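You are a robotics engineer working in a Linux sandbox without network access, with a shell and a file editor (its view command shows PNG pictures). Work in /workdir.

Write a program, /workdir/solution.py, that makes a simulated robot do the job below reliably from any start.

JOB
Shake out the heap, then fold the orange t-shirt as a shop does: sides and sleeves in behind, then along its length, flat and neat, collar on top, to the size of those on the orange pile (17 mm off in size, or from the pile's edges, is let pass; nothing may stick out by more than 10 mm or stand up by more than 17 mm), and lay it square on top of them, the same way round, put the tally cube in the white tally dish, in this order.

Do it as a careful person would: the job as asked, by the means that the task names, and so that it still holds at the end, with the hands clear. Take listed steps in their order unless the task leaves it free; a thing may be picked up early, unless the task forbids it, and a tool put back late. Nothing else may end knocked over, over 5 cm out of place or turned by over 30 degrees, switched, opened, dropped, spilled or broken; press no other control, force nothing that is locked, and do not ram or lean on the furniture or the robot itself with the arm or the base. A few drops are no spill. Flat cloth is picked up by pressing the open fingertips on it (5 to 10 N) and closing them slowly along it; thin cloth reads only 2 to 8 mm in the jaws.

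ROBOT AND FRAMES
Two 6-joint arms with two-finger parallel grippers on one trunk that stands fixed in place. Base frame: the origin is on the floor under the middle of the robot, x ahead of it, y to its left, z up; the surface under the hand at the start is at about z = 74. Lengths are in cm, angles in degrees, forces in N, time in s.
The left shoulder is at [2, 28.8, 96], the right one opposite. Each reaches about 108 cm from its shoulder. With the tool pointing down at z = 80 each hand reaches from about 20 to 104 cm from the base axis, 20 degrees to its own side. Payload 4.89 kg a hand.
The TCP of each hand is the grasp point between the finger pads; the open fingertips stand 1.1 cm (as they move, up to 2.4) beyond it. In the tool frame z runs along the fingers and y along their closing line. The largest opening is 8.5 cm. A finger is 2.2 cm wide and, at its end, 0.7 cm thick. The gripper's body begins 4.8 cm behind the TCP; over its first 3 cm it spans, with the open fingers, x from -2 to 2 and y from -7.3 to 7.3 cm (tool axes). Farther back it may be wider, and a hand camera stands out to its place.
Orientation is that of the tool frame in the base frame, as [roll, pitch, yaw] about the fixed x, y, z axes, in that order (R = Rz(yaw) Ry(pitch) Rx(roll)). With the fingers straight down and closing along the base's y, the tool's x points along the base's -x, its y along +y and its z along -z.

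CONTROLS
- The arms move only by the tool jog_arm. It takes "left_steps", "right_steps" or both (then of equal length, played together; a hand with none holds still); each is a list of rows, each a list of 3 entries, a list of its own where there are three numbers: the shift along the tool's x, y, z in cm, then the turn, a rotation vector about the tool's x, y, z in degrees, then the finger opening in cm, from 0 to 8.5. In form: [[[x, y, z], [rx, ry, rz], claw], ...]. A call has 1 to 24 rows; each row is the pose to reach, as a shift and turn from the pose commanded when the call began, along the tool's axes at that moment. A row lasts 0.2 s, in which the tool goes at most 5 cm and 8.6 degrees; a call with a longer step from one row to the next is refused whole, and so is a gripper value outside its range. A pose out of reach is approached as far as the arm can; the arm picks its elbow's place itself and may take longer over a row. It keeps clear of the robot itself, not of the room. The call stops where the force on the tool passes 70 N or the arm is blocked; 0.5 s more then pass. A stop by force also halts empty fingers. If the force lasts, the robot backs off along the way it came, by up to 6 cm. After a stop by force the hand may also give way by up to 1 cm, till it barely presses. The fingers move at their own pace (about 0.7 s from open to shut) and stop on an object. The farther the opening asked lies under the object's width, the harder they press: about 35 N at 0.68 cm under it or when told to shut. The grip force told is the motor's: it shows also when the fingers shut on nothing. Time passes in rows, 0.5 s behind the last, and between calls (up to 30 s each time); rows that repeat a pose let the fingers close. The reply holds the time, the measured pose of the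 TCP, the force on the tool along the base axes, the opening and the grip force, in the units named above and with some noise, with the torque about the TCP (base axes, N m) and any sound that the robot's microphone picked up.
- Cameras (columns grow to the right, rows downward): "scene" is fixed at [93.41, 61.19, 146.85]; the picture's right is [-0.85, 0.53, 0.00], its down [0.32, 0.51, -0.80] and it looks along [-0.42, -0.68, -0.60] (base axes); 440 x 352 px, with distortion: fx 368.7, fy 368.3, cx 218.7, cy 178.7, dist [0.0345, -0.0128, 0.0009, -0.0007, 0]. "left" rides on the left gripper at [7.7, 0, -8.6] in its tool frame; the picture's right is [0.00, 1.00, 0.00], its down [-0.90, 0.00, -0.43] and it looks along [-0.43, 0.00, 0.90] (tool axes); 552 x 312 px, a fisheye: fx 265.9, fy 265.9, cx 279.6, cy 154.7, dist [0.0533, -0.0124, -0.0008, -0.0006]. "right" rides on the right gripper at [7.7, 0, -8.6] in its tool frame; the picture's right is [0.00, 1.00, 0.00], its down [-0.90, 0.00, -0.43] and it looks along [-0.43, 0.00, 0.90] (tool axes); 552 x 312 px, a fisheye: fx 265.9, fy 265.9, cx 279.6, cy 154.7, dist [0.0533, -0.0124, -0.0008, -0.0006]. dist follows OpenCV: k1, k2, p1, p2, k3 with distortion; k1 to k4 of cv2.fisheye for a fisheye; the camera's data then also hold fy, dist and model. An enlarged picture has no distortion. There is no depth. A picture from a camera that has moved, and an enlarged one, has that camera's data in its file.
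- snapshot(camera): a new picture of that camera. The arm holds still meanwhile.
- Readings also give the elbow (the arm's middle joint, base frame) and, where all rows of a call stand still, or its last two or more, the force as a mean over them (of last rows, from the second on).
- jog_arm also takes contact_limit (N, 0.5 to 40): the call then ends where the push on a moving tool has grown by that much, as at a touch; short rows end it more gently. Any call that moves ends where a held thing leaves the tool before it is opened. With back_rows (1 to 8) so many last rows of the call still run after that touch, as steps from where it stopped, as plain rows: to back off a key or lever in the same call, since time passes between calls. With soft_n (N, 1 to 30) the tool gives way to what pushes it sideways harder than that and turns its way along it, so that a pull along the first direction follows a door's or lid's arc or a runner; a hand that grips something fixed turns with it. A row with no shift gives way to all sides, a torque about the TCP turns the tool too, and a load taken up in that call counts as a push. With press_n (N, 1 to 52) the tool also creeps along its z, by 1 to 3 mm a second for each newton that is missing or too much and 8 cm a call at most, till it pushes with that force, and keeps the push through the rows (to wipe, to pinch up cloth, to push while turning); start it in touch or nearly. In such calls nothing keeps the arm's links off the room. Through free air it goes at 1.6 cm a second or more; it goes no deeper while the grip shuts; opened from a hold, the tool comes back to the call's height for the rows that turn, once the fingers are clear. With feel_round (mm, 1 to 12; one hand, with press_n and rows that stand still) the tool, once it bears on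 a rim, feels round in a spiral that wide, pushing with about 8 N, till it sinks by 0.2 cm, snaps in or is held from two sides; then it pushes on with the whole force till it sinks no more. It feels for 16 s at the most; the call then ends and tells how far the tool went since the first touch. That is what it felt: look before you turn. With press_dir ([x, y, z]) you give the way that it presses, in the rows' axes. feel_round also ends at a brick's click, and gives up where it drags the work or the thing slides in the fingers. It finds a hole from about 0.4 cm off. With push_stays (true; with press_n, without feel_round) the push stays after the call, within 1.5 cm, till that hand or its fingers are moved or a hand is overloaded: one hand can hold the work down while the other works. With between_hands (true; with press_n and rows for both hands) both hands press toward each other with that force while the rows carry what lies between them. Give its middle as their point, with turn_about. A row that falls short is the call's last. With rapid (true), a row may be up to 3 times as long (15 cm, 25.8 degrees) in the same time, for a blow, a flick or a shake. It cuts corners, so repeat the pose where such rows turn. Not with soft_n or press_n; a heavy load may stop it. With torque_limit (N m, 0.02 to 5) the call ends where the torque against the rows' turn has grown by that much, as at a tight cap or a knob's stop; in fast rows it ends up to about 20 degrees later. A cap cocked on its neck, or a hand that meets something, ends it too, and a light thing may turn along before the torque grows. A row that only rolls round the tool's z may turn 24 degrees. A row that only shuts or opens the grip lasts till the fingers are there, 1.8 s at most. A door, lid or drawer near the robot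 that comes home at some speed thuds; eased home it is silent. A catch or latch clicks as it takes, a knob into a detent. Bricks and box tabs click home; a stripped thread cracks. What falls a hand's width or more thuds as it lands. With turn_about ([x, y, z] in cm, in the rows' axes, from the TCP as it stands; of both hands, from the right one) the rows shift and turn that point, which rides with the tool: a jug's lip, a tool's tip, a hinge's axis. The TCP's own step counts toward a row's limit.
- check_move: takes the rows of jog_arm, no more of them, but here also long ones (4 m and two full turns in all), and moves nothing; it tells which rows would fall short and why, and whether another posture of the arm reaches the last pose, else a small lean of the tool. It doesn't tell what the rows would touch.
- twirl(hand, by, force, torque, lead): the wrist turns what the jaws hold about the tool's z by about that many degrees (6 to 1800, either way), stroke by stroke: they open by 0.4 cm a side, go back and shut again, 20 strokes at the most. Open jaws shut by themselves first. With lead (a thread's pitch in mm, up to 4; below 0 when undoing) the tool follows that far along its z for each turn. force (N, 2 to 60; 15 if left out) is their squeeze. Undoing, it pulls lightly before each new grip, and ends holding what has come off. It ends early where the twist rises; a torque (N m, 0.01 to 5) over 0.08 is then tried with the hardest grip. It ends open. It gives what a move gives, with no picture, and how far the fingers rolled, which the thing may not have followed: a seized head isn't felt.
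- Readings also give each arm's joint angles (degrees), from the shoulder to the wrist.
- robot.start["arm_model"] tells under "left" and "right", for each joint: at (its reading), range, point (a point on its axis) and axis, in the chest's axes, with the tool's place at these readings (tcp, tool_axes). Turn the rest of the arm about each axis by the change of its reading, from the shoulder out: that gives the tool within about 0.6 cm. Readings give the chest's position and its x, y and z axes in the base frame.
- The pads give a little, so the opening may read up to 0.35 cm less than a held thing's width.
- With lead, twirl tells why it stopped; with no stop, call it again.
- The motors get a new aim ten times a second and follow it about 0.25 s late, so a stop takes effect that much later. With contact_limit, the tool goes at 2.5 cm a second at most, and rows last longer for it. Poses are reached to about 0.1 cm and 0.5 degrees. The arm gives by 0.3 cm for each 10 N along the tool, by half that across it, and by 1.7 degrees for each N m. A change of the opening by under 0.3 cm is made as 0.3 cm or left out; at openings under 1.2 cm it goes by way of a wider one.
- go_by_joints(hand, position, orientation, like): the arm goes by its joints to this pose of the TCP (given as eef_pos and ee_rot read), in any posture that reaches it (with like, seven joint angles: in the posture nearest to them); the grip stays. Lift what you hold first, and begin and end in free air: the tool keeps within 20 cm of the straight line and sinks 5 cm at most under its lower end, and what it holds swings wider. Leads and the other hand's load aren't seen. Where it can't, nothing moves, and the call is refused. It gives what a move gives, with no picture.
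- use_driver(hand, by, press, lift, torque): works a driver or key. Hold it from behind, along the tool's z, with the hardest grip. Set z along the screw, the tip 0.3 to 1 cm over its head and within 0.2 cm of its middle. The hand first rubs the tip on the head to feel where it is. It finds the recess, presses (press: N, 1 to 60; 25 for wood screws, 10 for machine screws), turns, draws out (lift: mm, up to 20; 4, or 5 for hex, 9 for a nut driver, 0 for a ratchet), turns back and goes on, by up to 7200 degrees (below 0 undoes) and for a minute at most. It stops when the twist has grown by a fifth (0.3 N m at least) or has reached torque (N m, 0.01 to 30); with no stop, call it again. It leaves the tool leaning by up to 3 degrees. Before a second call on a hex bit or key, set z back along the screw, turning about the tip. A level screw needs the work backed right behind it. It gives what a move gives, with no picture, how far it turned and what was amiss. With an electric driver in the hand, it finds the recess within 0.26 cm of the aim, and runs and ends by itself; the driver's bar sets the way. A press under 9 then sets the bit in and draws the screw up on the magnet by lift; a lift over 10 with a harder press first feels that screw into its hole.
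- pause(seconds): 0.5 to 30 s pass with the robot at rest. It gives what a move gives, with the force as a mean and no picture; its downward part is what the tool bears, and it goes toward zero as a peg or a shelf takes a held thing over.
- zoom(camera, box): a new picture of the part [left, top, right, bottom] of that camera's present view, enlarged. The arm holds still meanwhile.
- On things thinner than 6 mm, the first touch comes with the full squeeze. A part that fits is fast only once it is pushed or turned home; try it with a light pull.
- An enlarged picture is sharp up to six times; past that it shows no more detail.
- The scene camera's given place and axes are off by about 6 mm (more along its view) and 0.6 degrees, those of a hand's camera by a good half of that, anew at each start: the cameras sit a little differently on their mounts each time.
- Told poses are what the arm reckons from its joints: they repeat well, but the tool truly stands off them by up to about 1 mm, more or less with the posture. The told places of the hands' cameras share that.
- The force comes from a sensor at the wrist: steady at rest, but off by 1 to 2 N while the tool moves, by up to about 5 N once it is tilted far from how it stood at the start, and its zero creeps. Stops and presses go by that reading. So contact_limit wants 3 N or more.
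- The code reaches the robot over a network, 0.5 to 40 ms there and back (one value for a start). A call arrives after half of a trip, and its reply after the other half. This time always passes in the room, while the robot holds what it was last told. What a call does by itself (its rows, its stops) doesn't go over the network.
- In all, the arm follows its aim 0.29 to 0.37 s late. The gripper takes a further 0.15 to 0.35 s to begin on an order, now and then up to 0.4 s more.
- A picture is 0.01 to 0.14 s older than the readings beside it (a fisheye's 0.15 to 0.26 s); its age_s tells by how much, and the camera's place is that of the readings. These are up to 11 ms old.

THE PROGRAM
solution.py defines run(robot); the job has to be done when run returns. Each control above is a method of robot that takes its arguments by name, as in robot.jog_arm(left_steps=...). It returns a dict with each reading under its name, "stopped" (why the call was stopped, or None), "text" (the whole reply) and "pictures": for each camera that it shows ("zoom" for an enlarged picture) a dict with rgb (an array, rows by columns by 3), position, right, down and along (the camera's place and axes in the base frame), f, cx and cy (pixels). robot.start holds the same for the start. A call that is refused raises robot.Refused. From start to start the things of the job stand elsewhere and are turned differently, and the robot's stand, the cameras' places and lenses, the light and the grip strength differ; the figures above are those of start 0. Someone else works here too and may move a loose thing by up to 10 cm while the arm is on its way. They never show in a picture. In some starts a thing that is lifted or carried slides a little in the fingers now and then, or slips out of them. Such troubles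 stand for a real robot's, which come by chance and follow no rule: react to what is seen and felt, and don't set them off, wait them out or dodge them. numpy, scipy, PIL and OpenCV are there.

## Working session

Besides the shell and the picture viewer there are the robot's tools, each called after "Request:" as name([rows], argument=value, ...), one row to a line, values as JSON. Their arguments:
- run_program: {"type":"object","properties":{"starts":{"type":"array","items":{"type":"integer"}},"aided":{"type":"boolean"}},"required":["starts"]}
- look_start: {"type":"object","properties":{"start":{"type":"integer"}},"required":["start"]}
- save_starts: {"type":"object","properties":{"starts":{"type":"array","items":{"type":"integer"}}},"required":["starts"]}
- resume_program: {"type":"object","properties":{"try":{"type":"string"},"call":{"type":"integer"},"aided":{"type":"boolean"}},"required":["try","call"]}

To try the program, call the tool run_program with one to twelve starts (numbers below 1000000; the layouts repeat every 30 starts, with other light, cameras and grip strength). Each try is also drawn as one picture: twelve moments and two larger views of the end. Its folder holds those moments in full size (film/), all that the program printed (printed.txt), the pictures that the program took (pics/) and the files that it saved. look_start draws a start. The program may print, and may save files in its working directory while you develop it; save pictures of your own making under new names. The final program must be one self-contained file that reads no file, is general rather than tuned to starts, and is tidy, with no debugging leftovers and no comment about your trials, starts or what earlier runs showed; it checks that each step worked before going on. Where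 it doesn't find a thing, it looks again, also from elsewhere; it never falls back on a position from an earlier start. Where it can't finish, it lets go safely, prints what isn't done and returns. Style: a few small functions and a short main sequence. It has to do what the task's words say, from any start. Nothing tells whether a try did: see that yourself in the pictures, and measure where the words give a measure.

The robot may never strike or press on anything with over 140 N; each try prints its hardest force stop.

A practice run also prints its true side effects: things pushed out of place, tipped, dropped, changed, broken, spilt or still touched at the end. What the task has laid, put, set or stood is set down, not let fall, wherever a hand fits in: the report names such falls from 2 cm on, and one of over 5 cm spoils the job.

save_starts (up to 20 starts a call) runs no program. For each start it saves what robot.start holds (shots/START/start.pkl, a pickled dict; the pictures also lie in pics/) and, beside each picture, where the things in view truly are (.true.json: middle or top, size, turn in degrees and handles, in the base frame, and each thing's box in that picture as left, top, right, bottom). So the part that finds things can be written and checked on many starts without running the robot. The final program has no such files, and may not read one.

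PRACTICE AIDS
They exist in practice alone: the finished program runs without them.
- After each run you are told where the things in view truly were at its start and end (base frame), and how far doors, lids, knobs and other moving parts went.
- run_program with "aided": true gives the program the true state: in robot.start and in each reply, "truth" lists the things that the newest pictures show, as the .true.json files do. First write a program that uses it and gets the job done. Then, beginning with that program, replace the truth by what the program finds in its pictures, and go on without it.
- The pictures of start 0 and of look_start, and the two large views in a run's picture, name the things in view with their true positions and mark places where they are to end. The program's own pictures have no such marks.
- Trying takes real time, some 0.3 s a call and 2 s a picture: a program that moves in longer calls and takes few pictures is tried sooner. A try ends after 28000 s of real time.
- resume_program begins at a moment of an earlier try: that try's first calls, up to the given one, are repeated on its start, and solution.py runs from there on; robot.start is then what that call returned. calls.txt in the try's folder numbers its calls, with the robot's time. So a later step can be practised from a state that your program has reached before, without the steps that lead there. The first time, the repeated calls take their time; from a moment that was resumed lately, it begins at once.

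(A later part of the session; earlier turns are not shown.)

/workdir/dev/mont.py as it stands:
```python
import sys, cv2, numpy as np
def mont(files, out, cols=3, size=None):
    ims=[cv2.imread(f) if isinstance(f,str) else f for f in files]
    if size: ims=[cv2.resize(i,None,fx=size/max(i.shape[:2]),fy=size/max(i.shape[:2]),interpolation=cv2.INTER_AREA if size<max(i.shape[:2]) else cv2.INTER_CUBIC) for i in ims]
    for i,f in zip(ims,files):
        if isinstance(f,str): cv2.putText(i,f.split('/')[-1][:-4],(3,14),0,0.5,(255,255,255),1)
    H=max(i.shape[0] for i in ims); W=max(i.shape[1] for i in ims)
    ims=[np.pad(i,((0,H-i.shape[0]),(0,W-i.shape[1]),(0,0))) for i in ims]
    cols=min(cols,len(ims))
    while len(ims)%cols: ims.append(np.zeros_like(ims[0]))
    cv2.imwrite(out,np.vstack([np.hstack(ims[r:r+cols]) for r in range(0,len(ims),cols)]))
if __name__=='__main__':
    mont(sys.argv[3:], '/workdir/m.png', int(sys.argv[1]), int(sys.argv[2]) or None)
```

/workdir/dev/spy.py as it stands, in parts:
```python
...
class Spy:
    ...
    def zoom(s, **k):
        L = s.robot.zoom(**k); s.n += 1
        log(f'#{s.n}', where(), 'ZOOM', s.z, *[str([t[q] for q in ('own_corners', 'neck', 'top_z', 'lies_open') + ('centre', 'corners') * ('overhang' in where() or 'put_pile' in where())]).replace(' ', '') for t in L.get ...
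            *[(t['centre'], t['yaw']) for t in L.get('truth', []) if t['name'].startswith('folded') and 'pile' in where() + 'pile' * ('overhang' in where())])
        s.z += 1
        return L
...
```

```bash
cd /workdir/dev; cat motion.py hem.py
```

```text
"""Shake out a heaped t-shirt, fold it as a shop does, lay it on the pile and put the tally cube in its dish.

A pose is [x, y, height of the fingertips over the table, yaw, lean toward x, lean toward y, finger opening].
`up` is a shirt's direction from hem to collar. Lengths are in cm, angles in degrees.
"""
from collections import namedtuple

import numpy as np
import cv2
from scipy import ndimage, optimize
from scipy.spatial.transform import Rotation

TABLE = 74.0
PILE = 4.2
HANDS = ('left', 'right')
SIDE = {'left': 1.0, 'right': -1.0}
BASE = {'left': np.array([6.0, 42.0]), 'right': np.array([6.0, -42.0])}
TIP = 2.3
UP = np.eye(7)[2]
Box = namedtuple('Box', 'middle up length width')


# ---------------------------------------------------------------- Moving the arms

def unit(v):
    v = np.asarray(v, float)
    return v / max(np.linalg.norm(v), 1e-9)


def heading(deg):
    return np.array([np.cos(np.radians(deg)), np.sin(np.radians(deg))])


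def angle(v):
    return np.degrees(np.arctan2(v[1], v[0]))


def left_of(v):
    return np.array([-v[1], v[0]])


def wrap(deg, about=0.0, period=360.0):
    return (deg - about + period / 2) % period - period / 2 + about


def pose(xy, height, yaw=0.0, lean=(0.0, 0.0), grip=0.0):
    return np.array([xy[0], xy[1], height, yaw, lean[0], lean[1], grip], float)


def frame(p):
    """Place of the TCP and axes of the tool for a pose."""
    c, s = heading(p[3])
    axes = cv2.Rodrigues(np.radians([p[5], -p[4], 0.0]))[0] @ [[-c, -s, 0], [-s, c, 0], [0, 0, -1.0]]
    return np.array([p[0], p[1], TABLE + p[2]]) - TIP * axes[:, 2], axes


def read_pose(hand, reading):
    axes = Rotation.from_euler('xyz', reading[hand + '_ee_rot'], degrees=True).as_matrix()
    tip = np.array(reading[hand + '_eef_pos']) + TIP * axes[:, 2]
    lean = unit(axes[:2, 2]) * np.degrees(np.arccos(min(1.0, -axes[2, 2])))
    level = Rotation.from_rotvec([-lean[1], lean[0], 0], degrees=True).as_matrix() @ axes
    yaw = wrap(angle(-level[:2, 0]), -SIDE[hand] * reading[hand + '_joint angles'][0])
    return pose(tip, tip[2] - TABLE, yaw, lean, np.clip(reading[hand + '_width'], 0, 8.5))


def spare_reach(hand, p):
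    """How far the arm is from being stretched out, and from meeting its own base."""
    tcp, axes = frame(p)
    z = axes[:, 2]
    wrist = tcp - 24.2 * z - [*BASE[hand], 96.0]
    rho = max(np.hypot(wrist[0], wrist[1]), 13.4)
    ax, ay = left_of(heading(angle(wrist) + SIDE[hand] * np.degrees(np.arcsin(13.3 / rho))))
    link = unit([-z[2] * ay, z[2] * ax, z[0] * ay - z[1] * ax])
    return (81.7 - np.linalg.norm(wrist + 13.3 * SIDE[hand] * np.array([ax, ay, 0.0]) - 10.0 * link),
            rho - np.interp(wrist[2], (17, 25), (26.7, 18.5)))


def within_reach(hand, p, way=None, spare=2.0):
    """The pose, leaning as much more as the arm needs to get there; along `way` if one is given."""
    far, near = spare_reach(hand, p)
    if min(far, near) >= spare:
        return p
    out = unit(p[:2] - BASE[hand]) * np.sign(near - far)
    step = np.zeros(7)
    step[4:6] = out if way is None else way * np.sign(way @ out)
    leans = np.arange(0.0, 76.0, 7.5)
    room = np.array([min(spare_reach(hand, p + k * step)) for k in leans])
    best = room.argmax() + 1
    return p + np.interp(spare, room[:best], leans[:best]) * step


def lean_needed(hand, p, way=None):
    p = within_reach(hand, p, way)
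    return np.linalg.norm(p[4:6]) if min(spare_reach(hand, p)) > 1.5 else 90.0


def off_wall(p, wall):
    """The pose, leaning no more than leaves the wrist clear of the wall."""
    p = p.copy()
    p[4] = max(p[4], -np.degrees(np.arcsin(np.clip((wall - 5 - p[0]) / 32, -1, 1))))
    return p


def stride(a, b, speed, turn):
    """The step from one pose to another, as a share of what a row may take."""
    (p, r), (q, s) = frame(a), frame(b)
    turned = np.degrees(np.arccos(np.clip((np.trace(r.T @ s) - 1) / 2, -1, 1)))
    return max(np.linalg.norm(q - p) / speed, turned / turn)


class Arms:
    """Turns ways of poses into rows for the robot. `at` is where each hand was last sent."""
    def __init__(self, robot):
        self.robot = robot
        self.reading = robot.start
        self.wall = np.inf
        self.camera_error = {h: np.zeros(3) for h in HANDS}
        self.at = {h: read_pose(h, robot.start) for h in HANDS}

    def rows(self, ways, speed, turn):
        rows = {h: [self.at[h]] for h in ways}
        for k in range(max(map(len, ways.values()))):
            goal = {h: within_reach(h, off_wall(w[min(k, len(w) - 1)], self.wall)) for h, w in ways.items()}
            count = max(1, *(int(np.ceil(max(stride(rows[h][-1], goal[h], speed, turn),
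                                             abs(goal[h][3] - rows[h][-1][3]) / turn))) for h in ways))
            while True:
                leg = {h: [within_reach(h, p, spare=1.0) for p in np.linspace(rows[h][-1], goal[h], count + 1)[1:]] for h in ways}
                if count > 60 or all(stride(a, b, speed, turn) < 1.02 for h in ways for a, b in zip(rows[h][-1:] + leg[h], leg[h])):
                    break
                count += 1 + count // 5
            for h in ways:
                rows[h] += [np.append(p[:6], goal[h][6]) for p in leg[h]]
        return {h: r[1:] for h, r in rows.items()}

    def steps(self, hand, rows):
        origin, axes = frame(self.at[hand])
        return [[(axes.T @ (tcp - origin)).tolist(), Rotation.from_matrix(axes.T @ turned).as_rotvec(degrees=True).tolist(), float(row[6])]
                for row, (tcp, turned) in zip(rows, map(frame, rows))]

    def can_go(self, ways):
        steps = {h + '_steps': self.steps(h, [within_reach(h, p) for p in poses]) for h, poses in ways.items()}
        return 'fall short' not in self.robot.check_move(**steps)['text']

    def move(self, ways, speed=4.8, **options):
        """Take the hands through their poses, in step; tells whether they got to the last."""
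        rows = self.rows({h: np.atleast_2d(w) for h, w in ways.items()}, speed, 24.0 if options.get('rapid') else 8.2)
        for first in range(0, max(map(len, rows.values())), 24):
            part = {h: r[first:first + 24] for h, r in rows.items()}
            self.reading = self.robot.jog_arm(**{h + '_steps': self.steps(h, r) for h, r in part.items()}, **options)
            told = {h: read_pose(h, self.reading) for h in part}
            short = self.reading['stopped'] or any(np.linalg.norm(told[h][:3] - r[-1][:3]) > 1.5 for h, r in part.items())
            for h, r in part.items():
                rests_in_air = len(r) > 2 and r[-1][2] > 10 and np.allclose(r[-1], r[-3])
                self.at[h] = np.append(told[h][:6], r[-1][6]) if short or rests_in_air else r[-1]
            if short:
                return False
        return True

    def shifted(self, hand, xy=(0.0, 0.0), up=0.0, grip=None):
        p = self.at[hand] + [xy[0], xy[1], up, 0, 0, 0, 0]
        p[6] = p[6] if grip is None else grip
        return p

    def force(self, hand):
        return np.array(self.reading[hand + '_contact_force'])

    def width(self, hand):
        return self.reading[hand + '_width']

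    def holds(self, hand):
        return self.at[hand][6] < self.width(hand) - 0.12


def fit_hem(view, mask, up=(1, 0), width=32.0, depth=18.0):
    """Middle of the hem, direction and misfit of the U of hem and sides that best fits the outline."""
    inside = view.depth(mask)
    along, across = np.linspace(0, depth, 10), np.linspace(-width / 2, width / 2, 17)
    edge = np.vstack([np.c_[0 * across, across], np.c_[along, 0 * along + width / 2], np.c_[along, 0 * along - width / 2]])
    normal = np.vstack([[(1, 0)] * 17, [(0, -1)] * 10, [(0, 1)] * 10])

    def misfit(middle, deg):
        axes = np.array([heading(deg), left_of(heading(deg))])
        on = view.sample(inside, middle[..., None, :] + edge @ axes)
        within = view.sample(inside, middle[..., None, :] + (edge + 2 * normal) @ axes)
        beyond = view.sample(inside, middle[..., None, :] + (edge - 3 * normal) @ axes)
        return (np.minimum(np.abs(on), 3) + np.clip(-within, 0, 3) + 2 * np.clip(beyond + 0.5, 0, 3)).mean(-1)

    outline = view.outline(mask)[::6]
    turns = angle(up) + np.arange(-50.0, 51, 5)
    table = np.array([misfit(outline, deg) for deg in turns])
    turn, spot = np.unravel_index(table.argmin(), table.shape)
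    start = np.append(outline[spot], turns[turn])
    best = optimize.minimize(lambda p: misfit(p[:2], p[2]), start, method='Nelder-Mead',
                             options=dict(initial_simplex=np.vstack([start, start + np.diag([1.0, 1.0, 3.0])]), xatol=0.05, fatol=0.005))
    return best.x[:2], heading(best.x[2]), best.fun


def hem_corners(view, mask, middle, up):
    outline = view.outline(mask)
    outline = outline[(outline - middle) @ up < 10]
    return [outline[np.argmax(outline @ (s * left_of(up) - up))] for s in (1, -1)]


def fit_body(view, mask, hem, up, last):
    """The shirt as a box that starts at the middle of the hem; its sides up to `last` give direction and width."""
    u, n = np.array([up, left_of(up)]) @ (view.outline(mask) - hem).T
    steps = np.arange(4.0, min(last, u.max() - 2), 2.0)
    left, right = np.array([(n[abs(u - k) < 0.6].max(), n[abs(u - k) < 0.6].min()) for k in steps]).T
    slope, shift = np.polyfit(steps, (left + right) / 2, 1)
    hem, up = hem + shift * left_of(up), unit(up + slope * left_of(up))
    u, n = np.array([up, left_of(up)]) @ (view.outline(mask) - hem).T
    low = np.median(u[(abs(n) < 7) & (u < u.mean())])
    return Box(hem + low * up, up, u[abs(n) < 8].max() - low, np.median(left - right))
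```

```bash
cd /workdir/dev; cat hands.py job.py; cat t.py; cat tv.py; cat aug.py
```

```text
# ---------------------------------------------------------------- What the hands can do

class Failed(Exception):
    pass


def check(ok, trouble):
    if not ok:
        raise Failed(trouble)


def other(hand):
    return 'right' if hand == 'left' else 'left'


def nearer(xy):
    return 'left' if xy[1] > 0 else 'right'


def distance(hand, xy):
    return np.linalg.norm(xy - BASE[hand], axis=-1)


def risen(arms, hand, height=10.0):
    return arms.shifted(hand, up=max(0.0, height - arms.at[hand][2]))


def over(hand, centre, height):
    """The pose from which the camera of a hand looks down on a place."""
    p = pose(np.asarray(centre) + [7.7, 0], height, grip=8.5)
    while spare_reach(hand, p)[0] < 2.0:
        p[:2] -= unit(p[:2] - BASE[hand])
    return p


def go_alone(arms, hand, poses, later=None):
    """Take one hand through its poses, after the other has made way for these and for a `later` place."""
    idle = other(hand)
    x, y = max((p[:2] for p in (arms.at[hand], poses[0], later) if p is not None), key=lambda xy: SIDE[idle] * xy[1])
    aside = pose((np.clip(x - 20, 38, 55), SIDE[idle] * np.clip(SIDE[idle] * y + 38, 10, 60)), 25, -45 * SIDE[idle], grip=4.0)
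    for up in (4, -6, 0):
        if arms.move({hand: 2 * [risen(arms, hand, 14)] + poses, idle: [risen(arms, idle, 14), aside]}):
            return True
        for h in HANDS[::-1]:
            arms.move({h: arms.shifted(h, (0, 8 * SIDE[h]), max(up, 9 - arms.at[h][2]))})
    return False


def go_together(arms, poses):
    arms.move({h: [risen(arms, h, 14)] + 3 * [poses[h]] for h in HANDS})


def picture(arms, hand, margin=90):
    """A picture, free of distortion, of what lies under the hand's camera."""
    shot = arms.robot.zoom(camera=hand, box=[margin, 0, 560 - margin, 30])['pictures']['zoom']
    turn = Rotation.from_euler('z', arms.at[hand][3], degrees=True)
    return {**shot, 'position': shot['position'] - turn.apply(arms.camera_error[hand])}


def calibrate(arms, hand, place, level, mask):
    """Measure how far a hand's camera is off its told place, by seeing one mark with the hand turned either way and from either side."""
    out = unit(place - BASE[hand])
    across, centre, seen = left_of(out), place - out * max(0, distance(hand, place) - 75), []
    for side, turn in ((1, -1), (1, 1), (-1, 1)):
        go_alone(arms, hand, 3 * [pose(centre + (10 * side + 7.7 * turn) * across, 33, angle(out) + 90 * turn, grip=8.5)])
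        view = TopView([picture(arms, hand)], place, 14, level, 0.1)
        seen += sorted(map(view.middle, view.blobs(mask(view), 2.5)), key=lambda xy: np.linalg.norm(xy - place))[:1]
    if len(seen) == 3 and np.ptp(seen, axis=0).max() < 3:
        turned, shifted = seen[1] - seen[0], seen[2] - seen[1]
        arms.camera_error[hand] = np.array([turned @ across / 2, -turned @ out / 2, shifted @ across * (42 - level) / 20])


def look(arms, centre, height, level, half):
    hand = nearer(centre)
    go_alone(arms, hand, 3 * [over(hand, centre, height)])
    return TopView([picture(arms, hand)], centre, half, level)


def pair(centre, height, span, deg, lean=0.0, grip=0.0, splay=0.0):
    n = left_of(heading(deg))
    return {h: pose(centre + SIDE[h] * span / 2 * n, height, deg - 90 * SIDE[h], lean * heading(deg) - splay * SIDE[h] * n, grip)
            for h in HANDS}


def way(start, up, span, steps, splay=0.0):
    """Poses of both hands, side by side, for steps of (distance along `up`, height, lean)."""
    pairs = [pair(start + u * up, height, span, angle(up), lean, splay=splay) for u, height, lean in steps]
    return {h: [p[h] for p in pairs] for h in HANDS}


def arc(start, end, height, lean):
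    """The way of a hand that folds cloth over from `start` to `end`."""
    shift, poses = end - start[:2], []
    for t in (0.2, 0.4, 0.6, 0.8, 1.0):
        p = start.copy()
        p[:2] += shift * (0.5 * t + 0.25 * (1 - np.cos(np.pi * t)))
        p[2] += (height - start[2]) * t + 0.4 * np.linalg.norm(shift) * np.sin(np.pi * t)
        p[4:6] -= lean * t * unit(shift)
        poses.append(p)
    return poses


def pinch(arms, spots, slide=np.zeros(2), thick=0.12):
    """Press the open fingertips on the cloth and close them while the hand slides along; again and harder, if they catch less than `thick`."""
    spots = {h: within_reach(h, p, heading(p[3]), 3.0) for h, p in spots.items()}
    low = {h: p + UP * 1.1 * np.sin(np.radians(np.linalg.norm(p[4:6]))) for h, p in spots.items()}
    for press, least in ((6.0, thick), (9.0, thick), (12.0, max(0.7 * thick, 0.12))):
        check(arms.move({h: [p + UP * 8, p + UP * 2.5] for h, p in low.items()}), 'the hands did not get to the cloth')
        idle = {h: arms.force(h)[2] for h in low}
        arms.move(low, speed=1.5)
        ease = {h: np.clip(0.04 * (arms.force(h)[2] - idle[h] - press), -0.25, 0.6) for h in low}
        arms.move({h: [arms.shifted(h, up=ease[h]), arms.shifted(h, slide / 2, ease[h], 0.0)]
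                   + 4 * [arms.shifted(h, slide, ease[h] + 0.05, 0.0)] for h in low})
        low = {h: p - 0.2 * UP for h, p in low.items() if arms.width(h) < least}
        if not low:
            return
        arms.move({h: arms.shifted(h, -slide / 2, 0.5, p[6]) for h, p in low.items()})
    raise Failed('the fingers did not catch the cloth')


def carry(arms, ways, **options):
    arrived = arms.move(ways, **options)
    check(all(map(arms.holds, ways)), 'the shirt slipped out of the fingers')
    return arrived


def parting(at, hand, away):
    """The way on which open fingers leave the cloth without dragging it."""
    apart = unit(at[hand][:2] - at[other(hand)][:2])
    return [at[hand] + [*(d * away + up / 2 * apart), up, 0, 0, 0, 0] for d, up in ((2.0, 0.7), (3.5, 3.0), (4.0, 7.0))]


def let_go(arms, away, hands=HANDS):
    arms.move({h: arms.shifted(h, up=0.2, grip=3.0) for h in hands})
    arms.move({h: parting(arms.at, h, away) for h in hands})


def empty_hands(arms):
    """Lower what the hands hold till it lies on something, let go and rise."""
    full = [h for h in HANDS if arms.holds(h)]
    if full:
        arms.move({h: arms.shifted(h, up=-arms.at[h][2] - 0.2) for h in full}, contact_limit=5)
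        arms.move({h: arms.shifted(h, up=0.1, grip=3.7) for h in full})
        arms.move({h: arms.shifted(h, up=10) for h in full})


def slide(arms, start, end, yaw=0.0, turn=0.0):
    """Press the spread fingertips on the folded shirt and slide it over the table, turning it."""
    hand = nearer(start)
    first, last = within_reach(hand, pose(start, 0, yaw, grip=8.5)), within_reach(hand, pose(end, 0, yaw + turn, grip=8.5))
    check(go_alone(arms, hand, [first + UP * 10, first + UP * 2.5], end), 'the hand did not get to the folded shirt')
    idle = arms.force(hand)[2]
    arms.move({hand: first}, speed=1.5)
    while arms.force(hand)[2] - idle < 11.5 and arms.at[hand][2] > -1.5:
        arms.move({hand: arms.shifted(hand, up=-0.2)})
    arms.move({hand: 2 * [last + UP * arms.at[hand][2]]})
    arms.move({hand: arms.shifted(hand, up=8)})


def pat(arms, box):
    """Press the top of a pile flat with the spread fingertips."""
    hand = nearer(box.middle)
    spots = [within_reach(hand, pose(moved(box, u, n).middle, PILE, angle(box.up), grip=8.5)) for u in (2, -2, -6, -9.3) for n in (-2.3, 2.3)]
    if go_alone(arms, hand, [spots[0] + UP * 10, spots[0] + UP * 4]):
        for p in spots:
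            arms.move({hand: [p + UP * 4, p + UP * 2.5, p, p + UP * 4]}, speed=2)
    arms.move({hand: arms.shifted(hand, up=8)})


def pushing(box, ahead, shift):
    """The hand and the poses that push a pile along one of its axes, with the spread fingertips low on the side of the lowest shirt,
    and how cramped that is for the arm."""
    length = np.linalg.norm(shift)
    side = box.middle - ahead * (0.45 + (abs(ahead @ box.up) * box.length + abs(ahead @ left_of(box.up)) * box.width) / 2)
    hand, across = nearer(side + shift / 2), left_of(ahead)
    yaw = wrap(angle(ahead), angle(side - BASE[hand]))
    steps = [(-5.7, 14), (-3.7, 4), *[(k, -0.55) for k in (-3.2, *np.linspace(-3.2, length, 2 + int(length / 4)))], (length - 3, 1.5), (length - 5, 14)]
    ways = [[within_reach(hand, pose(side + off * across + k * unit(shift), height, yaw, 18 * ahead, 8.5)) for k, height in steps] for off in (0, 2.5, -2.5)]
    cramp = [round(max(abs(p[4:6] @ across) + max(0, 6 - spare_reach(hand, p)[1]) for p in poses[2:-2])) for poses in ways]
    return hand, [p + UP * 0.08 * abs(p[4:6] @ across) for p in ways[np.argmin(cramp)]], min(cramp)


def push(arms, box, ahead, shift):
    """Push a pile, and tell how far the hand got with it."""
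    hand, poses, _ = pushing(box, ahead, shift)
    check(go_alone(arms, hand, poses[:2], poses[-3]), 'the hand did not get to the pile')
    pushed = arms.move({hand: poses[2:-2]})
    missing = poses[-3][:2] - arms.at[hand][:2]
    arms.move({hand: poses[-2:] if pushed else [arms.shifted(hand, -3 * ahead, 2), arms.shifted(hand, -5 * ahead, 14)]})
    return shift - missing


# ---------------------------------------------------------------- The job

class Room:
    """Where the things on the table were last seen. `home` is where the pile belongs;
    `spot` (middle of the hem) and `up` (toward the collar) tell where to fold."""

    def __init__(self, arms):
        self.arms, self.places, self.pushed_along = arms, {}, []
        self.table = self.pile = self.home = self.spot = self.up = None

    def survey(self, *names):
        for x, y in ((60, 44), (50, 22), (66, 60)):
            go_together(self.arms, {h: over(h, (x, y * SIDE[h]), 45) for h in HANDS})
            pictures = [picture(self.arms, h, 50) for h in HANDS]
            low, high = (TopView(pictures, (65, 0), np.array([55, 115]), level, 0.3) for level in (1.2, 3.5))
            table = find_table(low) if 'table' in names else self.table
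            pile = find_pile(high) if 'pile' in names else self.pile
            if table is None or pile is None:
                continue
            found = dict(table=table.T, pile=pile, shirt=find_shirt(low, pile), cube=find_cube(low, table), dish=find_dish(low))
            if all(found[name] is not None for name in names):
                self.table, self.pile, self.arms.wall = table, pile, table[1, 0]
                return self.places.update({name: found[name][0] for name in names})
        raise Failed('could not find the ' + ' or '.join(names))

    def see(self, name, find, height, level, half, near=4.0):
        """Look straight down on a thing. `find` gives its middle first; what it gives is handed on."""
        for _ in range(4):
            centre = self.places[name]
            found = find(look(self.arms, centre, height, level, half))
            if found is None:
                self.survey(name)
                continue
            self.places[name] = found[0]
            if np.linalg.norm(found[0] - centre) < near:
                return found
        raise Failed(f'the {name} is not in view')

    def see_shirt(self, level=0.4):
        return self.see('shirt', lambda view: find_shirt(view, self.pile), 36, level, 36, 7)[1:]

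    def see_pile(self, level=PILE):
        self.pile = self.see('pile', find_pile, 32, level, 28)
        if not self.pushed_along:
            self.home = self.pile
        self.pile = self.home._replace(middle=self.pile.middle, up=self.pile.up)

    def pushed(self, along, across):
        """The pile as it would stand after a push along and one across the way it first lay."""
        return moved(self.pile._replace(up=self.home.up), along, across) if along or across else self.pile

    def see_cube(self):
        return self.see('cube', lambda view: find_cube(view, self.table), 16, 2.0, 16)

    def see_dish(self):
        return self.see('dish', find_dish, 20, 2.5, 20)[0]


def gap(box, xy):
    offset = xy - box.middle
    return np.maximum(abs(offset @ box.up) - box.length / 2, abs(offset @ left_of(box.up)) - box.width / 2)


def moved(box, along, across):
    return box._replace(middle=box.middle + along * box.up + across * left_of(box.up))


def corners(box, steps=(-1, 1)):
    return np.array([moved(box, a * box.length / 2, b * box.width / 2).middle for a in steps for b in steps])


def places_on(table):
    return np.stack(np.meshgrid(*(np.arange(a, b) for a, b in table.T)), -1).reshape(-1, 2)


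def free_spot(room, pile):
    """Cost, middle of the hem and direction of the best place to fold: on the table, in reach, and clear of things."""
    hems = places_on(room.table)
    things = [(p, 4.0) for p in corners(pile, (-1, 0, 1))] + [(room.places['cube'], 6.0), (room.places['dish'], 9.0)]
    best = []
    for deg in range(-30, 31, 5):
        up = heading(deg)
        cost = 0.02 * abs(deg) + 0.02 * np.linalg.norm(hems - [40, 0], axis=1)
        for hand in HANDS:
            at = lambda u, out: hems + u * up + SIDE[hand] * out * left_of(up)
            for u, out, reach in ((35, 22, 88), (41, 14, 90), (33, -3, 88), (39, 7, 88), (2, -15, 86)):
                cost += np.maximum(distance(hand, at(u, out)) - reach, 0) ** 2 / 20
            for u, out in ((0, 17), (37, 25), (52, 15)):
                cost += 5 * np.maximum(np.maximum(room.table[0] + 2.5 - at(u, out), at(u, out) - room.table[1] + 2.5), 0).sum(1) ** 2
            cost += np.maximum(36 - at(0, 17)[:, 0], 0) ** 2 / 20
        for thing, margin in things:
            u, n = (thing - hems) @ up, abs((thing - hems) @ left_of(up))
            clear = np.minimum(np.maximum(abs(u - 22) - 24, n - 17), np.maximum(abs(u - 33) - 9, n - 24))
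            cost += np.maximum(margin - clear, 0) ** 2 + np.maximum(margin + 5 - clear, 0) ** 2 / 50
        best.append((cost.min(), deg, hems[cost.argmin()]))
    cost, deg, hem = min(best)
    return cost, hem, heading(deg)


def way_is_free(room, along, across):
    """Whether the pile would stay on the table, and clear of dish and cube, while it is pushed."""
    boxes = [room.pushed(along * min(2 * t, 1), across * max(2 * t - 1, 0)) for t in np.linspace(0.1, 1, 10)]
    return all(gap(b, room.places['dish']) > 7.5 and gap(b, room.places['cube']) > 4
               and np.all((corners(b) > room.table[0]) & (corners(b) < room.table[1])) for b in boxes)


def push_pile(arms, room, goal, axis, level, within):
    """Push the pile along `axis` till it is abreast of `goal`, steering a little toward it."""
    for _ in range(3):
        along, across = np.array([axis, left_of(axis)]) @ (goal - room.pile.middle)
        if abs(along) < within:
            return
        steer = min(abs(along) / 10, 2.0)
        shift = along * axis + np.clip(across, -steer, steer) * left_of(axis)
        room.places['pile'] = room.pile.middle + push(arms, room.pile, np.sign(along) * axis, shift)
        room.see_pile(level)
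    check(abs(axis @ (goal - room.pile.middle)) < 2.5, 'the pile does not slide')


def move_pile(arms, room, along, across):
    for length, axis in ((along, room.home.up), (across, left_of(room.home.up))):
< truncated lines 314-375 >
...m(spots['left'][:2] - spots['right'][:2]) + 4, 44.0)
    hang = lambda span, *steps: way(room.spot, room.up, span, steps)
    room.places['shirt'] = room.spot + 21 * room.up
    carry(arms, {h: [arms.shifted(h, up=8), arms.shifted(h, up=20)] + p for h, p in hang(span, (5, 33, 0), (-3, 37, 0)).items()})
    taut = not carry(arms, hang(45, (-3, 37, 0)), contact_limit=5)
    span = np.linalg.norm(arms.at['left'][:2] - arms.at['right'][:2]) - 2 * taut
    carry(arms, hang(span - 1, *[(-3, height, 0) for height in (33, 40, 33, 40, 35, 35)]), speed=14, rapid=True)
    carry(arms, hang(span, (-3, 30, 0), (0, 26, 0), (9, 19, 0), (22, 9, -10), (33, 3, -20), (35, 1.2, -20)), speed=4)
    let_go(arms, room.up)


def lay_flat(arms, room, view, shirt, width):
    """Hang the shirt by the corners of its hem, stretch the hem to `width` and lay the shirt down again, collar first."""
    hem, up, misfit = fit_hem(view, shirt, room.up)
    check(misfit < 1.0, 'the hem does not lie open')
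    left, right = hem_corners(view, shirt, hem, up)
    up, span = -left_of(unit(left - right)), np.linalg.norm(left - right) - 3.2
    pinch(arms, pair((left + right) / 2 + 0.5 * up, 0, span, angle(up), grip=3.5), 1.7 * up)
    hang = lambda *steps: way(room.spot, room.up, np.clip(width - 3.0, span + 0.2, span + 3.2), steps)
    room.places['shirt'] = room.spot + 22 * room.up
    carry(arms, hang((13, 12, 0), *4 * [(47, 45, 45)]), speed=4)
    carry(arms, hang((47, 42, 45), (33, 35, 35), (5.5, 3, 25), (2.5, 1.2, 25)), speed=4)
    let_go(arms, -room.up)


def spread(arms, room):
    """See to it that the shirt lies on its front at its full length and width.
    A hem narrower than the body is turned under, and has to be stretched twice."""
    narrower = []
    for _ in range(5):
        view, shirt = room.see_shirt()
        hem, up, _ = fit_hem(view, shirt, room.up)
        body = fit_body(view, shirt, hem, up, 22)
        narrower.append(body.width - np.linalg.norm(np.subtract(*hem_corners(view, shirt, hem, up))))
        if body.length > 40.5 and 31.2 < body.width < 34.5 and max(narrower[-2:]) < 1.8 and view.area(shirt & view.print) < 3:
            return view, shirt, body
        lay_flat(arms, room, view, shirt, min(body.width, 32.0))
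    raise Failed('the shirt does not lie flat')


def fold_side(arms, room, view, shirt, body, hand):
    """`hand` takes the sleeve on its side and the other the corner of the hem; both carry them over to the back."""
    out = SIDE[hand] * left_of(body.up)
    u, n = np.array([body.up, out]) @ (view.xy[shirt] - body.middle).T
    along = u[(u > 20) & (n > n[u > 20].max() - 2)].mean()
    corner = hem_corners(view, shirt, body.middle, body.up)[HANDS.index(hand)]
    spots = {hand: body.middle + along * body.up + (n[abs(u - along) < 1].max() - 1.6) * out, other(hand): corner + 1.6 * body.up - 1.2 * out}
    pinch(arms, {h: pose(p, 0, angle(body.up), grip=3.5) for h, p in spots.items()}, -1.7 * out)
    half, ends = room.pile.width / 2 + 0.4, {}
    for h, level, bulge in ((hand, 30, 0.25), (other(hand), 8, 0.65)):
        excess = -n[abs(u - level) < 2].min() - half
        crease = half - bulge - (np.clip(excess, -0.7, 0.7) if excess < 3 else 0.0)
        ends[h] = spots[h] - (2 * ((spots[h] - body.middle) @ out - crease) - 1.9) * out
    carry(arms, {h: arc(arms.at[h], ends[h], 1.5, 25) for h in HANDS}, speed=3)
    let_go(arms, -out)


def fold_length(arms, room, strip):
    """Carry the hem over toward the collar, so far that the length of the pile is left."""
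    pinch(arms, pair(strip.middle + 1.4 * strip.up, 0.1, strip.width - 4.5, angle(strip.up), grip=4.0, splay=10), 1.9 * strip.up, 0.21)
    shift = 2 * (strip.length - room.pile.length - 5.1) * strip.up - 0.35 * left_of(strip.up)
    carry(arms, {h: arc(arms.at[h], arms.at[h][:2] + shift, 2.5, 20) for h in HANDS}, speed=3)
    let_go(arms, strip.up)
    room.places['shirt'] = strip.middle + (strip.length - 11) * strip.up


def see_packet(room, up):
    """Measure the folded shirt and check it against the pile."""
    view, shirt = room.see_shirt(1.5)
    packet = fit_box(view.outline(shirt), up)
    misfit = max(abs(packet.length - room.pile.length - 0.6), abs(packet.width - room.pile.width - 0.6))
    check(misfit < 2.2 and squareness(view, shirt) > 0.8, 'the shirt is not folded to the size of the pile')
    return packet


def fold(arms, room):
    view, shirt, body = spread(arms, room)
    for hand in HANDS:
        fold_side(arms, room, view, shirt, body, hand)
        view, shirt = room.see_shirt()
    strip = fit_body(view, shirt, body.middle, body.up, 35)
    check(abs(strip.width - room.pile.width - 1) < 2.5, 'the sides are not folded in to the width of the pile')
    fold_length(arms, room, strip)
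    return see_packet(room, strip.up)


def laying(pile, packet):
    """The way of both hands that lays the shirt, hanging by its fold, on the pile, collar first."""
    steps = [(20, 25, 0), (20, 19, 0), (13, 14.5, 0), (3, 3.9, 4), (0, 1.9, 5)]
    fold_edge, up = moved(pile, 2.35 - packet.length / 2, 0).middle, heading(angle(pile.up) - 1.2)
    return way(fold_edge, up, packet.width - 3.7, [(u, PILE + h, lean) for u, h, lean in steps], 15)


def can_lay(arms, pile, packet):
    ways = laying(pile, packet)
    ends = {h: poses[-1] for h, poses in ways.items()}
    return (all(lean_needed(h, p) < 47 for h in HANDS for p in ways[h])
            and arms.can_go({h: ways[h] + parting(ends, h, -pile.up) for h in HANDS}))


def shift_into_reach(arms, room, packet):
    """The shortest push, along and across the pile, after which both hands can lay the shirt on it."""
    go_together(arms, pair(room.spot + 10 * room.up, 29, 24, 0, grip=4.5, splay=15))
    for along, across in sorted(((a, b) for a in (0, 10) for b in (0, *range(6, 60, 3))), key=sum):
        slack = 2.0 if along or across else 0.0
        cramped = across and pushing(room.pushed(along, 0), left_of(room.home.up), across * left_of(room.home.up))[2]
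        if slack and (cramped or not way_is_free(room, along, across)):
            continue
        if can_lay(arms, room.pushed(along - slack * bool(along), across - slack), packet):
            return along, across
    raise Failed('the pile is out of reach')


def bring_pile_into_reach(arms, room, packet):
    room.see_pile()
    for _ in range(3):
        shift = shift_into_reach(arms, room, packet)
        if not any(shift):
            return
        move_pile(arms, room, *shift)
    raise Failed('the pile is out of reach')


def turn_round(arms, room, packet, pile):
    """Spin the folded shirt on the table, so that its fold comes to the far side and it lies well to the left of `pile`."""
    start, goal = packet.middle, room.spot + 18 * room.up
    goal[1] = max(goal[1], pile.middle[1] + 28)
    if distance(nearer(start), start) > 86:
        slide(arms, start, goal, angle(packet.up), 0)
        start = goal
    slide(arms, start, goal, angle(packet.up) - 90, 190)
    room.places['shirt'] = goal


def stack(arms, room, packet):
    """Lift the folded shirt by its fold and lay it, front up, on the pile."""
    turn_round(arms, room, packet, room.pushed(*shift_into_reach(arms, room, packet)))
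    bring_pile_into_reach(arms, room, packet)
    packet = see_packet(room, packet.up)
    ways, edge = laying(room.pile, packet), moved(packet, packet.length / 2 - 1.3, 0).middle
    pinch(arms, pair(edge, 0.2, packet.width - 4.0, angle(packet.up), -6, 4.5, 15), -2.0 * packet.up, 0.42)
    carry(arms, way(edge, packet.up, packet.width - 3.7, [(-5, 7, 0), (-15, 19, 0), (-17, 28, 0)], 15), speed=4)
    check(carry(arms, {h: 3 * poses[:1] for h, poses in ways.items()}, speed=4) and carry(arms, ways, speed=3), 'the hands did not get to the pile')
    let_go(arms, -room.pile.up)
    pat(arms, room.pile)


def overhang(arms, pile):
    """How far cloth reaches past the edges of the pile; without end unless the print shows on top, the right way round."""
    view = look(arms, pile.middle, 32, PILE + 1.5, 28)
    top = find_pile(view)
    return max(gap(pile, view.outline(m)).max() for m in view.cloths()) if top is not None and top.up @ pile.up > 0.9 else np.inf


def hindrance(room, hand, xy, clear=7.0):
    """How bad places are for a hand that is low: near the pile, near the table's edge, or too near or far for the arm."""
    edge = np.minimum(xy - room.table[0], room.table[1] - xy).min(-1)
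    return sum(np.maximum(lack, 0) ** 2 for lack in (clear - gap(room.pile, xy), clear - 2 - edge, (abs(distance(hand, xy) - 60) - 26) / 3))


def low_route(room, hand, start, goal):
    """The way for the cube, which is carried low so that it cannot fall far: straight, or round some corners of the pile."""
    ring = [moved(room.pile, 18 * a, 16 * b).middle for a, b in 2 * ((1, 1), (1, -1), (-1, -1), (-1, 1))]
    routes = [[start, *ring[first:first + count][::turn], goal] for first in range(4) for count in range(4) for turn in (1, -1)]
    cost = lambda a, b: np.linalg.norm(b - a) * (0.1 + hindrance(room, hand, np.linspace(a, b, 40)).mean())
    return min(routes, key=lambda route: sum(map(cost, route, route[1:])))


def handover_place(room):
    places = places_on(room.table)
    cost = sum(hindrance(room, h, places, 11.0) for h in HANDS) + np.linalg.norm(places - room.spot - 10 * room.up, axis=1) / 100
    return places[cost.argmin()]


def move_cube(arms, room, place, deg):
    """Carry the cube into the dish or, with a hand that does not reach the dish, to where the other one can take it."""
    last, handover = nearer(room.places['dish']), handover_place(room)
    hand = last if distance(last, place) < max(86, distance(last, handover) + 3, distance(other(last), place)) else other(last)
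    yaw = wrap(deg, angle(place - BASE[hand]), 90)
    at = lambda xy, height, grip=0.0: pose(xy, height, yaw, grip=grip)
    goal = room.places['dish'] if hand == last else handover
    go_alone(arms, hand, [at(place, 14, 6.0), at(place, 4.5, 6.0)], goal)
    floor = 1.0 if np.linalg.norm(place - room.places['dish']) < 5 else 0.3
    if arms.move({hand: at(place, floor, 6.0)}, contact_limit=6):
        arms.move({hand: 3 * [at(place, floor)]})
    if not 2.0 < arms.width(hand) < 3.0:
        return arms.move({hand: [arms.shifted(hand, grip=6.0), arms.shifted(hand, up=8, grip=6.0)]})
    arms.move({hand: [at(xy, 4.7) for xy in low_route(room, hand, place, goal)] + [at(goal, 4.7)]}, speed=3)
    room.places['cube'] = arms.at[hand][:2]
    empty_hands(arms)


def tally(arms, room):
    """Move the cube till it is seen in the dish."""
    for _ in range(8):
        dish = room.see_dish()
        place, deg = room.see_cube()
        if np.linalg.norm(place - dish) < 3.0:
            return
        move_cube(arms, room, place, deg)
    raise Failed('the cube is not in the dish')


def shake_and_fold(arms, room):
    for attempts_left in (2, 1, 0):
        try:
            shake_out(arms, room)
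            return fold(arms, room)
        except Exception as trouble:
            check(attempts_left, trouble)
            print('Starting again:', trouble)
            empty_hands(arms)


def fold_and_stack(arms, room):
    get_ready(arms, room)
    stack(arms, room, shake_and_fold(arms, room))
    check(overhang(arms, room.pile) < 3.0, 'the shirt does not lie square on the pile')


def attempt(task, step, arms, room):
    try:
        step(arms, room)
        return True
    except Exception as trouble:
        print(f'Not done: {task} ({trouble})')
        empty_hands(arms)
        return False


def run(robot):
    arms = Arms(robot)
    room = Room(arms)
    stacked = attempt('folding the shirt and laying it on the pile', fold_and_stack, arms, room)
    attempt('pushing the pile back to its place', put_pile_back, arms, room)
    if stacked:
        attempt('putting the cube in the dish', tally, arms, room)
    else:
        print('Not done: putting the cube in the dish')
    arms.move({h: risen(arms, h, 25) for h in HANDS})
exec(open('tv.py').read())
import glob
from PIL import Image
fs=sorted(glob.glob('/workdir/runs/038_start1337/pics/*zoom.png'))
ims=[]
for k,c,half in ((8,(57.8,-11.2),28),(1,(57.8,-11.2),28),(10,(57.8,-11.2),28),(12,(57.8,-11.2),28),(5,(52,-9),14)):
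    p=pic_of(fs[k]); v=TopView([p],c,half,4.2)
    d=v.xy-[58,-11.1]; up=heading(-20); u,n=d@up,d@left_of(up)
    shirt=(u>-1)&(u<5)&(abs(n)<7); wood=(np.hypot(u,n)>16)&(np.hypot(u,n)<20); pr=(abs(u+6)<1.5)&(abs(n-1)<2)
    print(k,'shirt',np.percentile(v.red[shirt],[2,50,98]).round(3).tolist(),'wood',np.percentile(v.red[wood],[2,50,98]).round(3).tolist(),'print',[round(float(np.median(x[pr])),2) for x in (v.red,v.yellow,v.light)], 'yellow shirt/wood',np.percentile(v.yellow[shirt],[2,50,98]).round(2).tolist(),np.percentile(v.yellow[wood],[2,50,98]).round(2).tolist(), v.area(v.orange), v.area(v.print))
    print(np.median(p['rgb'][250:330,250:330].reshape(-1,3),0), np.percentile(p['rgb'][100:400,400:500].reshape(-1,3),[5,50,95],axis=0).tolist())
    ims.append(cv2.resize(np.vstack([np.clip(128+x*s,0,255) for x,s in ((v.red,500),(v.yellow,300),(v.orange-0.5+0.4*v.print,250))]).astype(np.uint8),(320,960)))
cv2.imwrite('/workdir/m.png',np.hstack(ims))
from top import zooms, pic_of, mont
from lay import things
exec(open('motion.py').read()+open('sight.py').read()+open('hem.py').read())
np.set_printoptions(precision=1,suppress=True)
exec(open('tv.py').read())
import glob,re,os,pickle
from multiprocessing import Pool
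def aug(p,g):
    q=dict(p); x=p['rgb']*np.array(g); q['rgb']=np.clip(x,0,255).round().astype(np.uint8); return q
G=[(1,1,1),(1.25,1.25,1.25),(.7,.7,.7),(1.06,1,.93),(.93,1,1.08),(1.1,1.17,1.25)]
def one(d):
    s=int(d.split('start')[1]); T=things(s%30); c=lambda n: np.array((T[n].get('centre') or T[n]['top'])[:2])
    zs=sorted(glob.glob(d+'/pics/*zoom.png')); P0=[pic_of(z) for z in zs[:2]]; out=[]
    for g in G:
        P=[aug(p,g) for p in P0]
        low,high=(TopView(P,(65,0),np.array([55,115]),l,0.3) for l in (1.2,3.5))
        table=find_table(low); pile=find_pile(high); bad=[]
        if table is None or abs(np.ptp(table,axis=0)-[67.5,119]).max()>3: bad.append(('table',table.ravel().round().tolist()))
        if pile is None or np.linalg.norm(pile.middle-c('folded orange t-shirt'))>3: bad.append(('pile',pile))
        else:
            for n,f,t in (('orange t-shirt',find_shirt(low,pile),7),('tally cube',find_cube(low,table),3),('white tally dish',find_dish(low),4)):
                if f is None or np.linalg.norm(f[0]-c(n))>t: bad.append((n,f and f[0]-c(n)))
        extra=low.area(low.print&~((low.red < -0.06) & (low.yellow > 0.2)))
        if bad or extra>60: out.append(f'{s} {g} {bad} extra {extra:.0f}')
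    return out
D={}
for d in sorted(glob.glob('/workdir/runs/01[279]_*')+glob.glob('/workdir/runs/02*')): D[int(d.split('start')[1])]=d
if __name__=='__main__':
    with Pool(2) as P:
        for o in P.map(one,list(D.values())):
            for l in o: print(l)
    print(len(D))
```

```bash
cd /workdir/dev; sed -n 1,175p job.py | sed -n 95,175p; ls /workdir/runs | tail -30; ls /workdir/runs/038_start1337/pics; cat top.py | head -40; nproc
```

```text
        best.append((cost.min(), deg, hems[cost.argmin()]))
    cost, deg, hem = min(best)
    return cost, hem, heading(deg)


def way_is_free(room, along, across):
    """Whether the pile would stay on the table, and clear of dish and cube, while it is pushed."""
    boxes = [room.pushed(along * min(2 * t, 1), across * max(2 * t - 1, 0)) for t in np.linspace(0.1, 1, 10)]
    return all(gap(b, room.places['dish']) > 7.5 and gap(b, room.places['cube']) > 4
               and np.all((corners(b) > room.table[0]) & (corners(b) < room.table[1])) for b in boxes)


def push_pile(arms, room, goal, axis, level, within):
    """Push the pile along `axis` till it is abreast of `goal`, steering a little toward it."""
    for _ in range(3):
        along, across = np.array([axis, left_of(axis)]) @ (goal - room.pile.middle)
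        if abs(along) < within:
            return
        steer = min(abs(along) / 10, 2.0)
        shift = along * axis + np.clip(across, -steer, steer) * left_of(axis)
        room.places['pile'] = room.pile.middle + push(arms, room.pile, np.sign(along) * axis, shift)
        room.see_pile(level)
    check(abs(axis @ (goal - room.pile.middle)) < 2.5, 'the pile does not slide')


def move_pile(arms, room, along, across):
    for length, axis in ((along, room.home.up), (across, left_of(room.home.up))):
        if length:
            room.pushed_along.append(axis)
            push_pile(arms, room, room.pile.middle + length * axis, axis, PILE, 2.5)


def put_pile_back(arms, room):
    for axis in room.pushed_along[::-1]:
        push_pile(arms, room, room.home.middle, axis, PILE + 1, 1.0)


def make_room(arms, room):
    """Choose where to fold; a pile that stands in the only place both hands reach is pushed aside for the while."""
    shifts = [(0, 0)] + [(a, b) for a in (0, -10) for b in (-10, -15, -20) if way_is_free(room, a, b)]
    move_pile(arms, room, *min(shifts, key=lambda s: free_spot(room, room.pushed(*s))[0] + 6 * np.count_nonzero(s)))
    _, room.spot, room.up = free_spot(room, room.pile)


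def get_ready(arms, room):
    """Find the things, measure the cameras and choose where to fold."""
    room.survey('table', 'pile', 'shirt', 'cube', 'dish')
    marks = ((room.places['cube'], 1.25, lambda view: view.orange), (moved(room.pile, -6, 0).middle, PILE, lambda view: view.print))
    for hand in HANDS:
        calibrate(arms, hand, *min(marks, key=lambda mark: distance(hand, mark[0])))
    room.see_pile()
    make_room(arms, room)


def unmoved(arms, hand, view, mask):
    """How well what the hand sees right under it agrees with an earlier view."""
    now = TopView([picture(arms, hand)], arms.at[hand][:2], 5)
    return np.mean((now.orange | now.print) == view.sample(mask.astype(float), now.xy).round())


def heap_ends(arms, room):
    """Where the hands are to pinch the two ends of the heap; one that is too far for its hand is drawn nearer by the other."""
    for _ in range(5):
        view, shirt = room.see_shirt()
        left, right = far_ends(view.outline(shirt), room.up if view.area(shirt) > 900 else np.zeros(2))
        across = unit(left - right)
        spots = {'left': pose(left - 2.3 * across, 0, angle(across) - 158, grip=3.5),
                 'right': pose(right + 1.6 * across, 0, angle(across) - 121, grip=3.5)}
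        far = [h for h, p in spots.items() if lean_needed(h, p, heading(p[3])) > 40]
        if not far:
            go_together(arms, {h: within_reach(h, p, heading(p[3]), 3.0) + 10 * UP for h, p in spots.items()})
            if min(unmoved(arms, h, view, shirt) for h in HANDS) > 0.72:
                return spots
            continue
        hand, end = other(far[0]), spots[far[0]]
        shift = SIDE[far[0]] * across * np.clip(distance(far[0], end[:2]) - 80, 10, 30)
        go_alone(arms, hand, [end + 14 * UP], end[:2] + shift)
        pinch(arms, {hand: end})
        carry(arms, {hand: [arms.shifted(hand, up=1), arms.shifted(hand, shift, 1)]}, speed=3)
        let_go(arms, unit(shift), [hand])
        room.places['shirt'] = room.places['shirt'] + 0.8 * shift
033_start1282
033_start1286
033_start1287
034_start1264
035_start1291
035_start1293
035_start1294
035_start1295
035_start1298
035_start1299
035_start1303
035_start1305
035_start1310
035_start1313
035_start1317
035_start1319
036_start1298
037_start1298
038_start1298
038_start1327
038_start1328
038_start1331
038_start1332
038_start1333
038_start1334
038_start1336
038_start1337
038_start1341
038_start1358
038_start1388
000_left.json
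000_left.png
000_right.json
000_right.png
000_scene.json
000_scene.png
002_zoom.json
002_zoom.png
003_zoom.json
003_zoom.png
006_zoom.json
006_zoom.png
010_zoom.json
010_zoom.png
012_zoom.json
012_zoom.png
016_zoom.json
016_zoom.png
020_zoom.json
020_zoom.png
022_zoom.json
022_zoom.png
025_zoom.json
025_zoom.png
027_zoom.json
027_zoom.png
028_zoom.json
028_zoom.png
031_zoom.json
031_zoom.png
032_zoom.json
032_zoom.png
034_zoom.json
034_zoom.png
035_zoom.json
035_zoom.png
import sys, glob
from vis import *
from mont import mont
def top(png, B, res, step=5):
    o=ortho(pic_of(png),*B,res=res,z=74.4)
    o=grid(o,*B,res,step)[:,:,::-1].copy()
    cv2.putText(o,png.split('/')[-3][4:]+' '+png.split('/')[-1][:3],(40,14),0,0.5,(255,255,255),1)
    return o
def zooms(run, s): return sorted(glob.glob(f'/workdir/runs/{run}_start{s}/pics/*zoom.png'))
2
```

```bash
cd /workdir/dev; python3 t.py; cat /workdir/runs/038_start1337/printed.txt | tail -20
```

```text
8 shirt [0.003, 0.056, 0.211] wood [-0.147, -0.01, 0.025] print [-0.21, 0.02, 0.31] yellow shirt/wood [0.11, 0.15, 0.16] [-0.16, -0.03, 0.06] 78.9975 0.0
[255. 206. 112.] [[225.0, 177.0, 114.0], [254.0, 207.0, 134.0], [255.0, 232.0, 155.0]]
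1 shirt [0.208, 0.214, 0.223] wood [-0.037, -0.001, 0.028] print [-0.23, 0.36, 0.5] yellow shirt/wood [0.11, 0.14, 0.16] [-0.12, -0.01, 0.07] 297.0675 68.96249999999999
[204. 171. 120.] [[162.0, 124.0, 72.0], [212.0, 158.0, 102.0], [255.0, 254.0, 128.0]]
10 shirt [0.05, 0.089, 0.209] wood [-0.082, -0.004, 0.03] print [-0.22, 0.09, 0.31] yellow shirt/wood [0.11, 0.14, 0.15] [-0.13, -0.01, 0.07] 103.86 0.0
[244. 206. 145.] [[198.0, 153.0, 91.0], [251.0, 192.0, 124.0], [255.0, 255.0, 155.0]]
12 shirt [0.086, 0.129, 0.224] wood [-0.067, -0.003, 0.023] print [-0.21, 0.16, 0.37] yellow shirt/wood [0.13, 0.16, 0.17] [-0.17, -0.0, 0.07] 167.8725 4.95
[248. 202. 142.] [[187.0, 141.0, 86.0], [236.0, 194.0, 126.0], [255.0, 255.0, 255.0]]
5 shirt [0.195, 0.216, 0.223] wood [-0.032, -0.007, 0.022] print [-0.22, 0.55, 0.41] yellow shirt/wood [0.19, 0.24, 0.26] [-0.08, -0.02, 0.07] 269.34749999999997 66.42
[229. 184. 127.] [[178.0, 138.0, 85.0], [206.0, 162.0, 102.0], [230.0, 185.0, 116.0]]
Not done: folding the shirt and laying it on the pile (could not find the pile)
Not done: putting the cube in the dish
```

```bash
cd /workdir/dev; cat > t2.py <<'E'
import glob,cv2,numpy as np
fs=sorted(glob.glob('/workdir/runs/038_start1337/pics/*zoom.png'))
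ims=[cv2.resize(cv2.imread(f),(320,320)) for f in fs]
while len(ims)%5: ims.append(np.zeros_like(ims[0]))
cv2.imwrite('/workdir/m.png',np.vstack([np.hstack(ims[i:i+5]) for i in range(0,len(ims),5)]))
E
python3 t2.py
```

```text
(no output)
```

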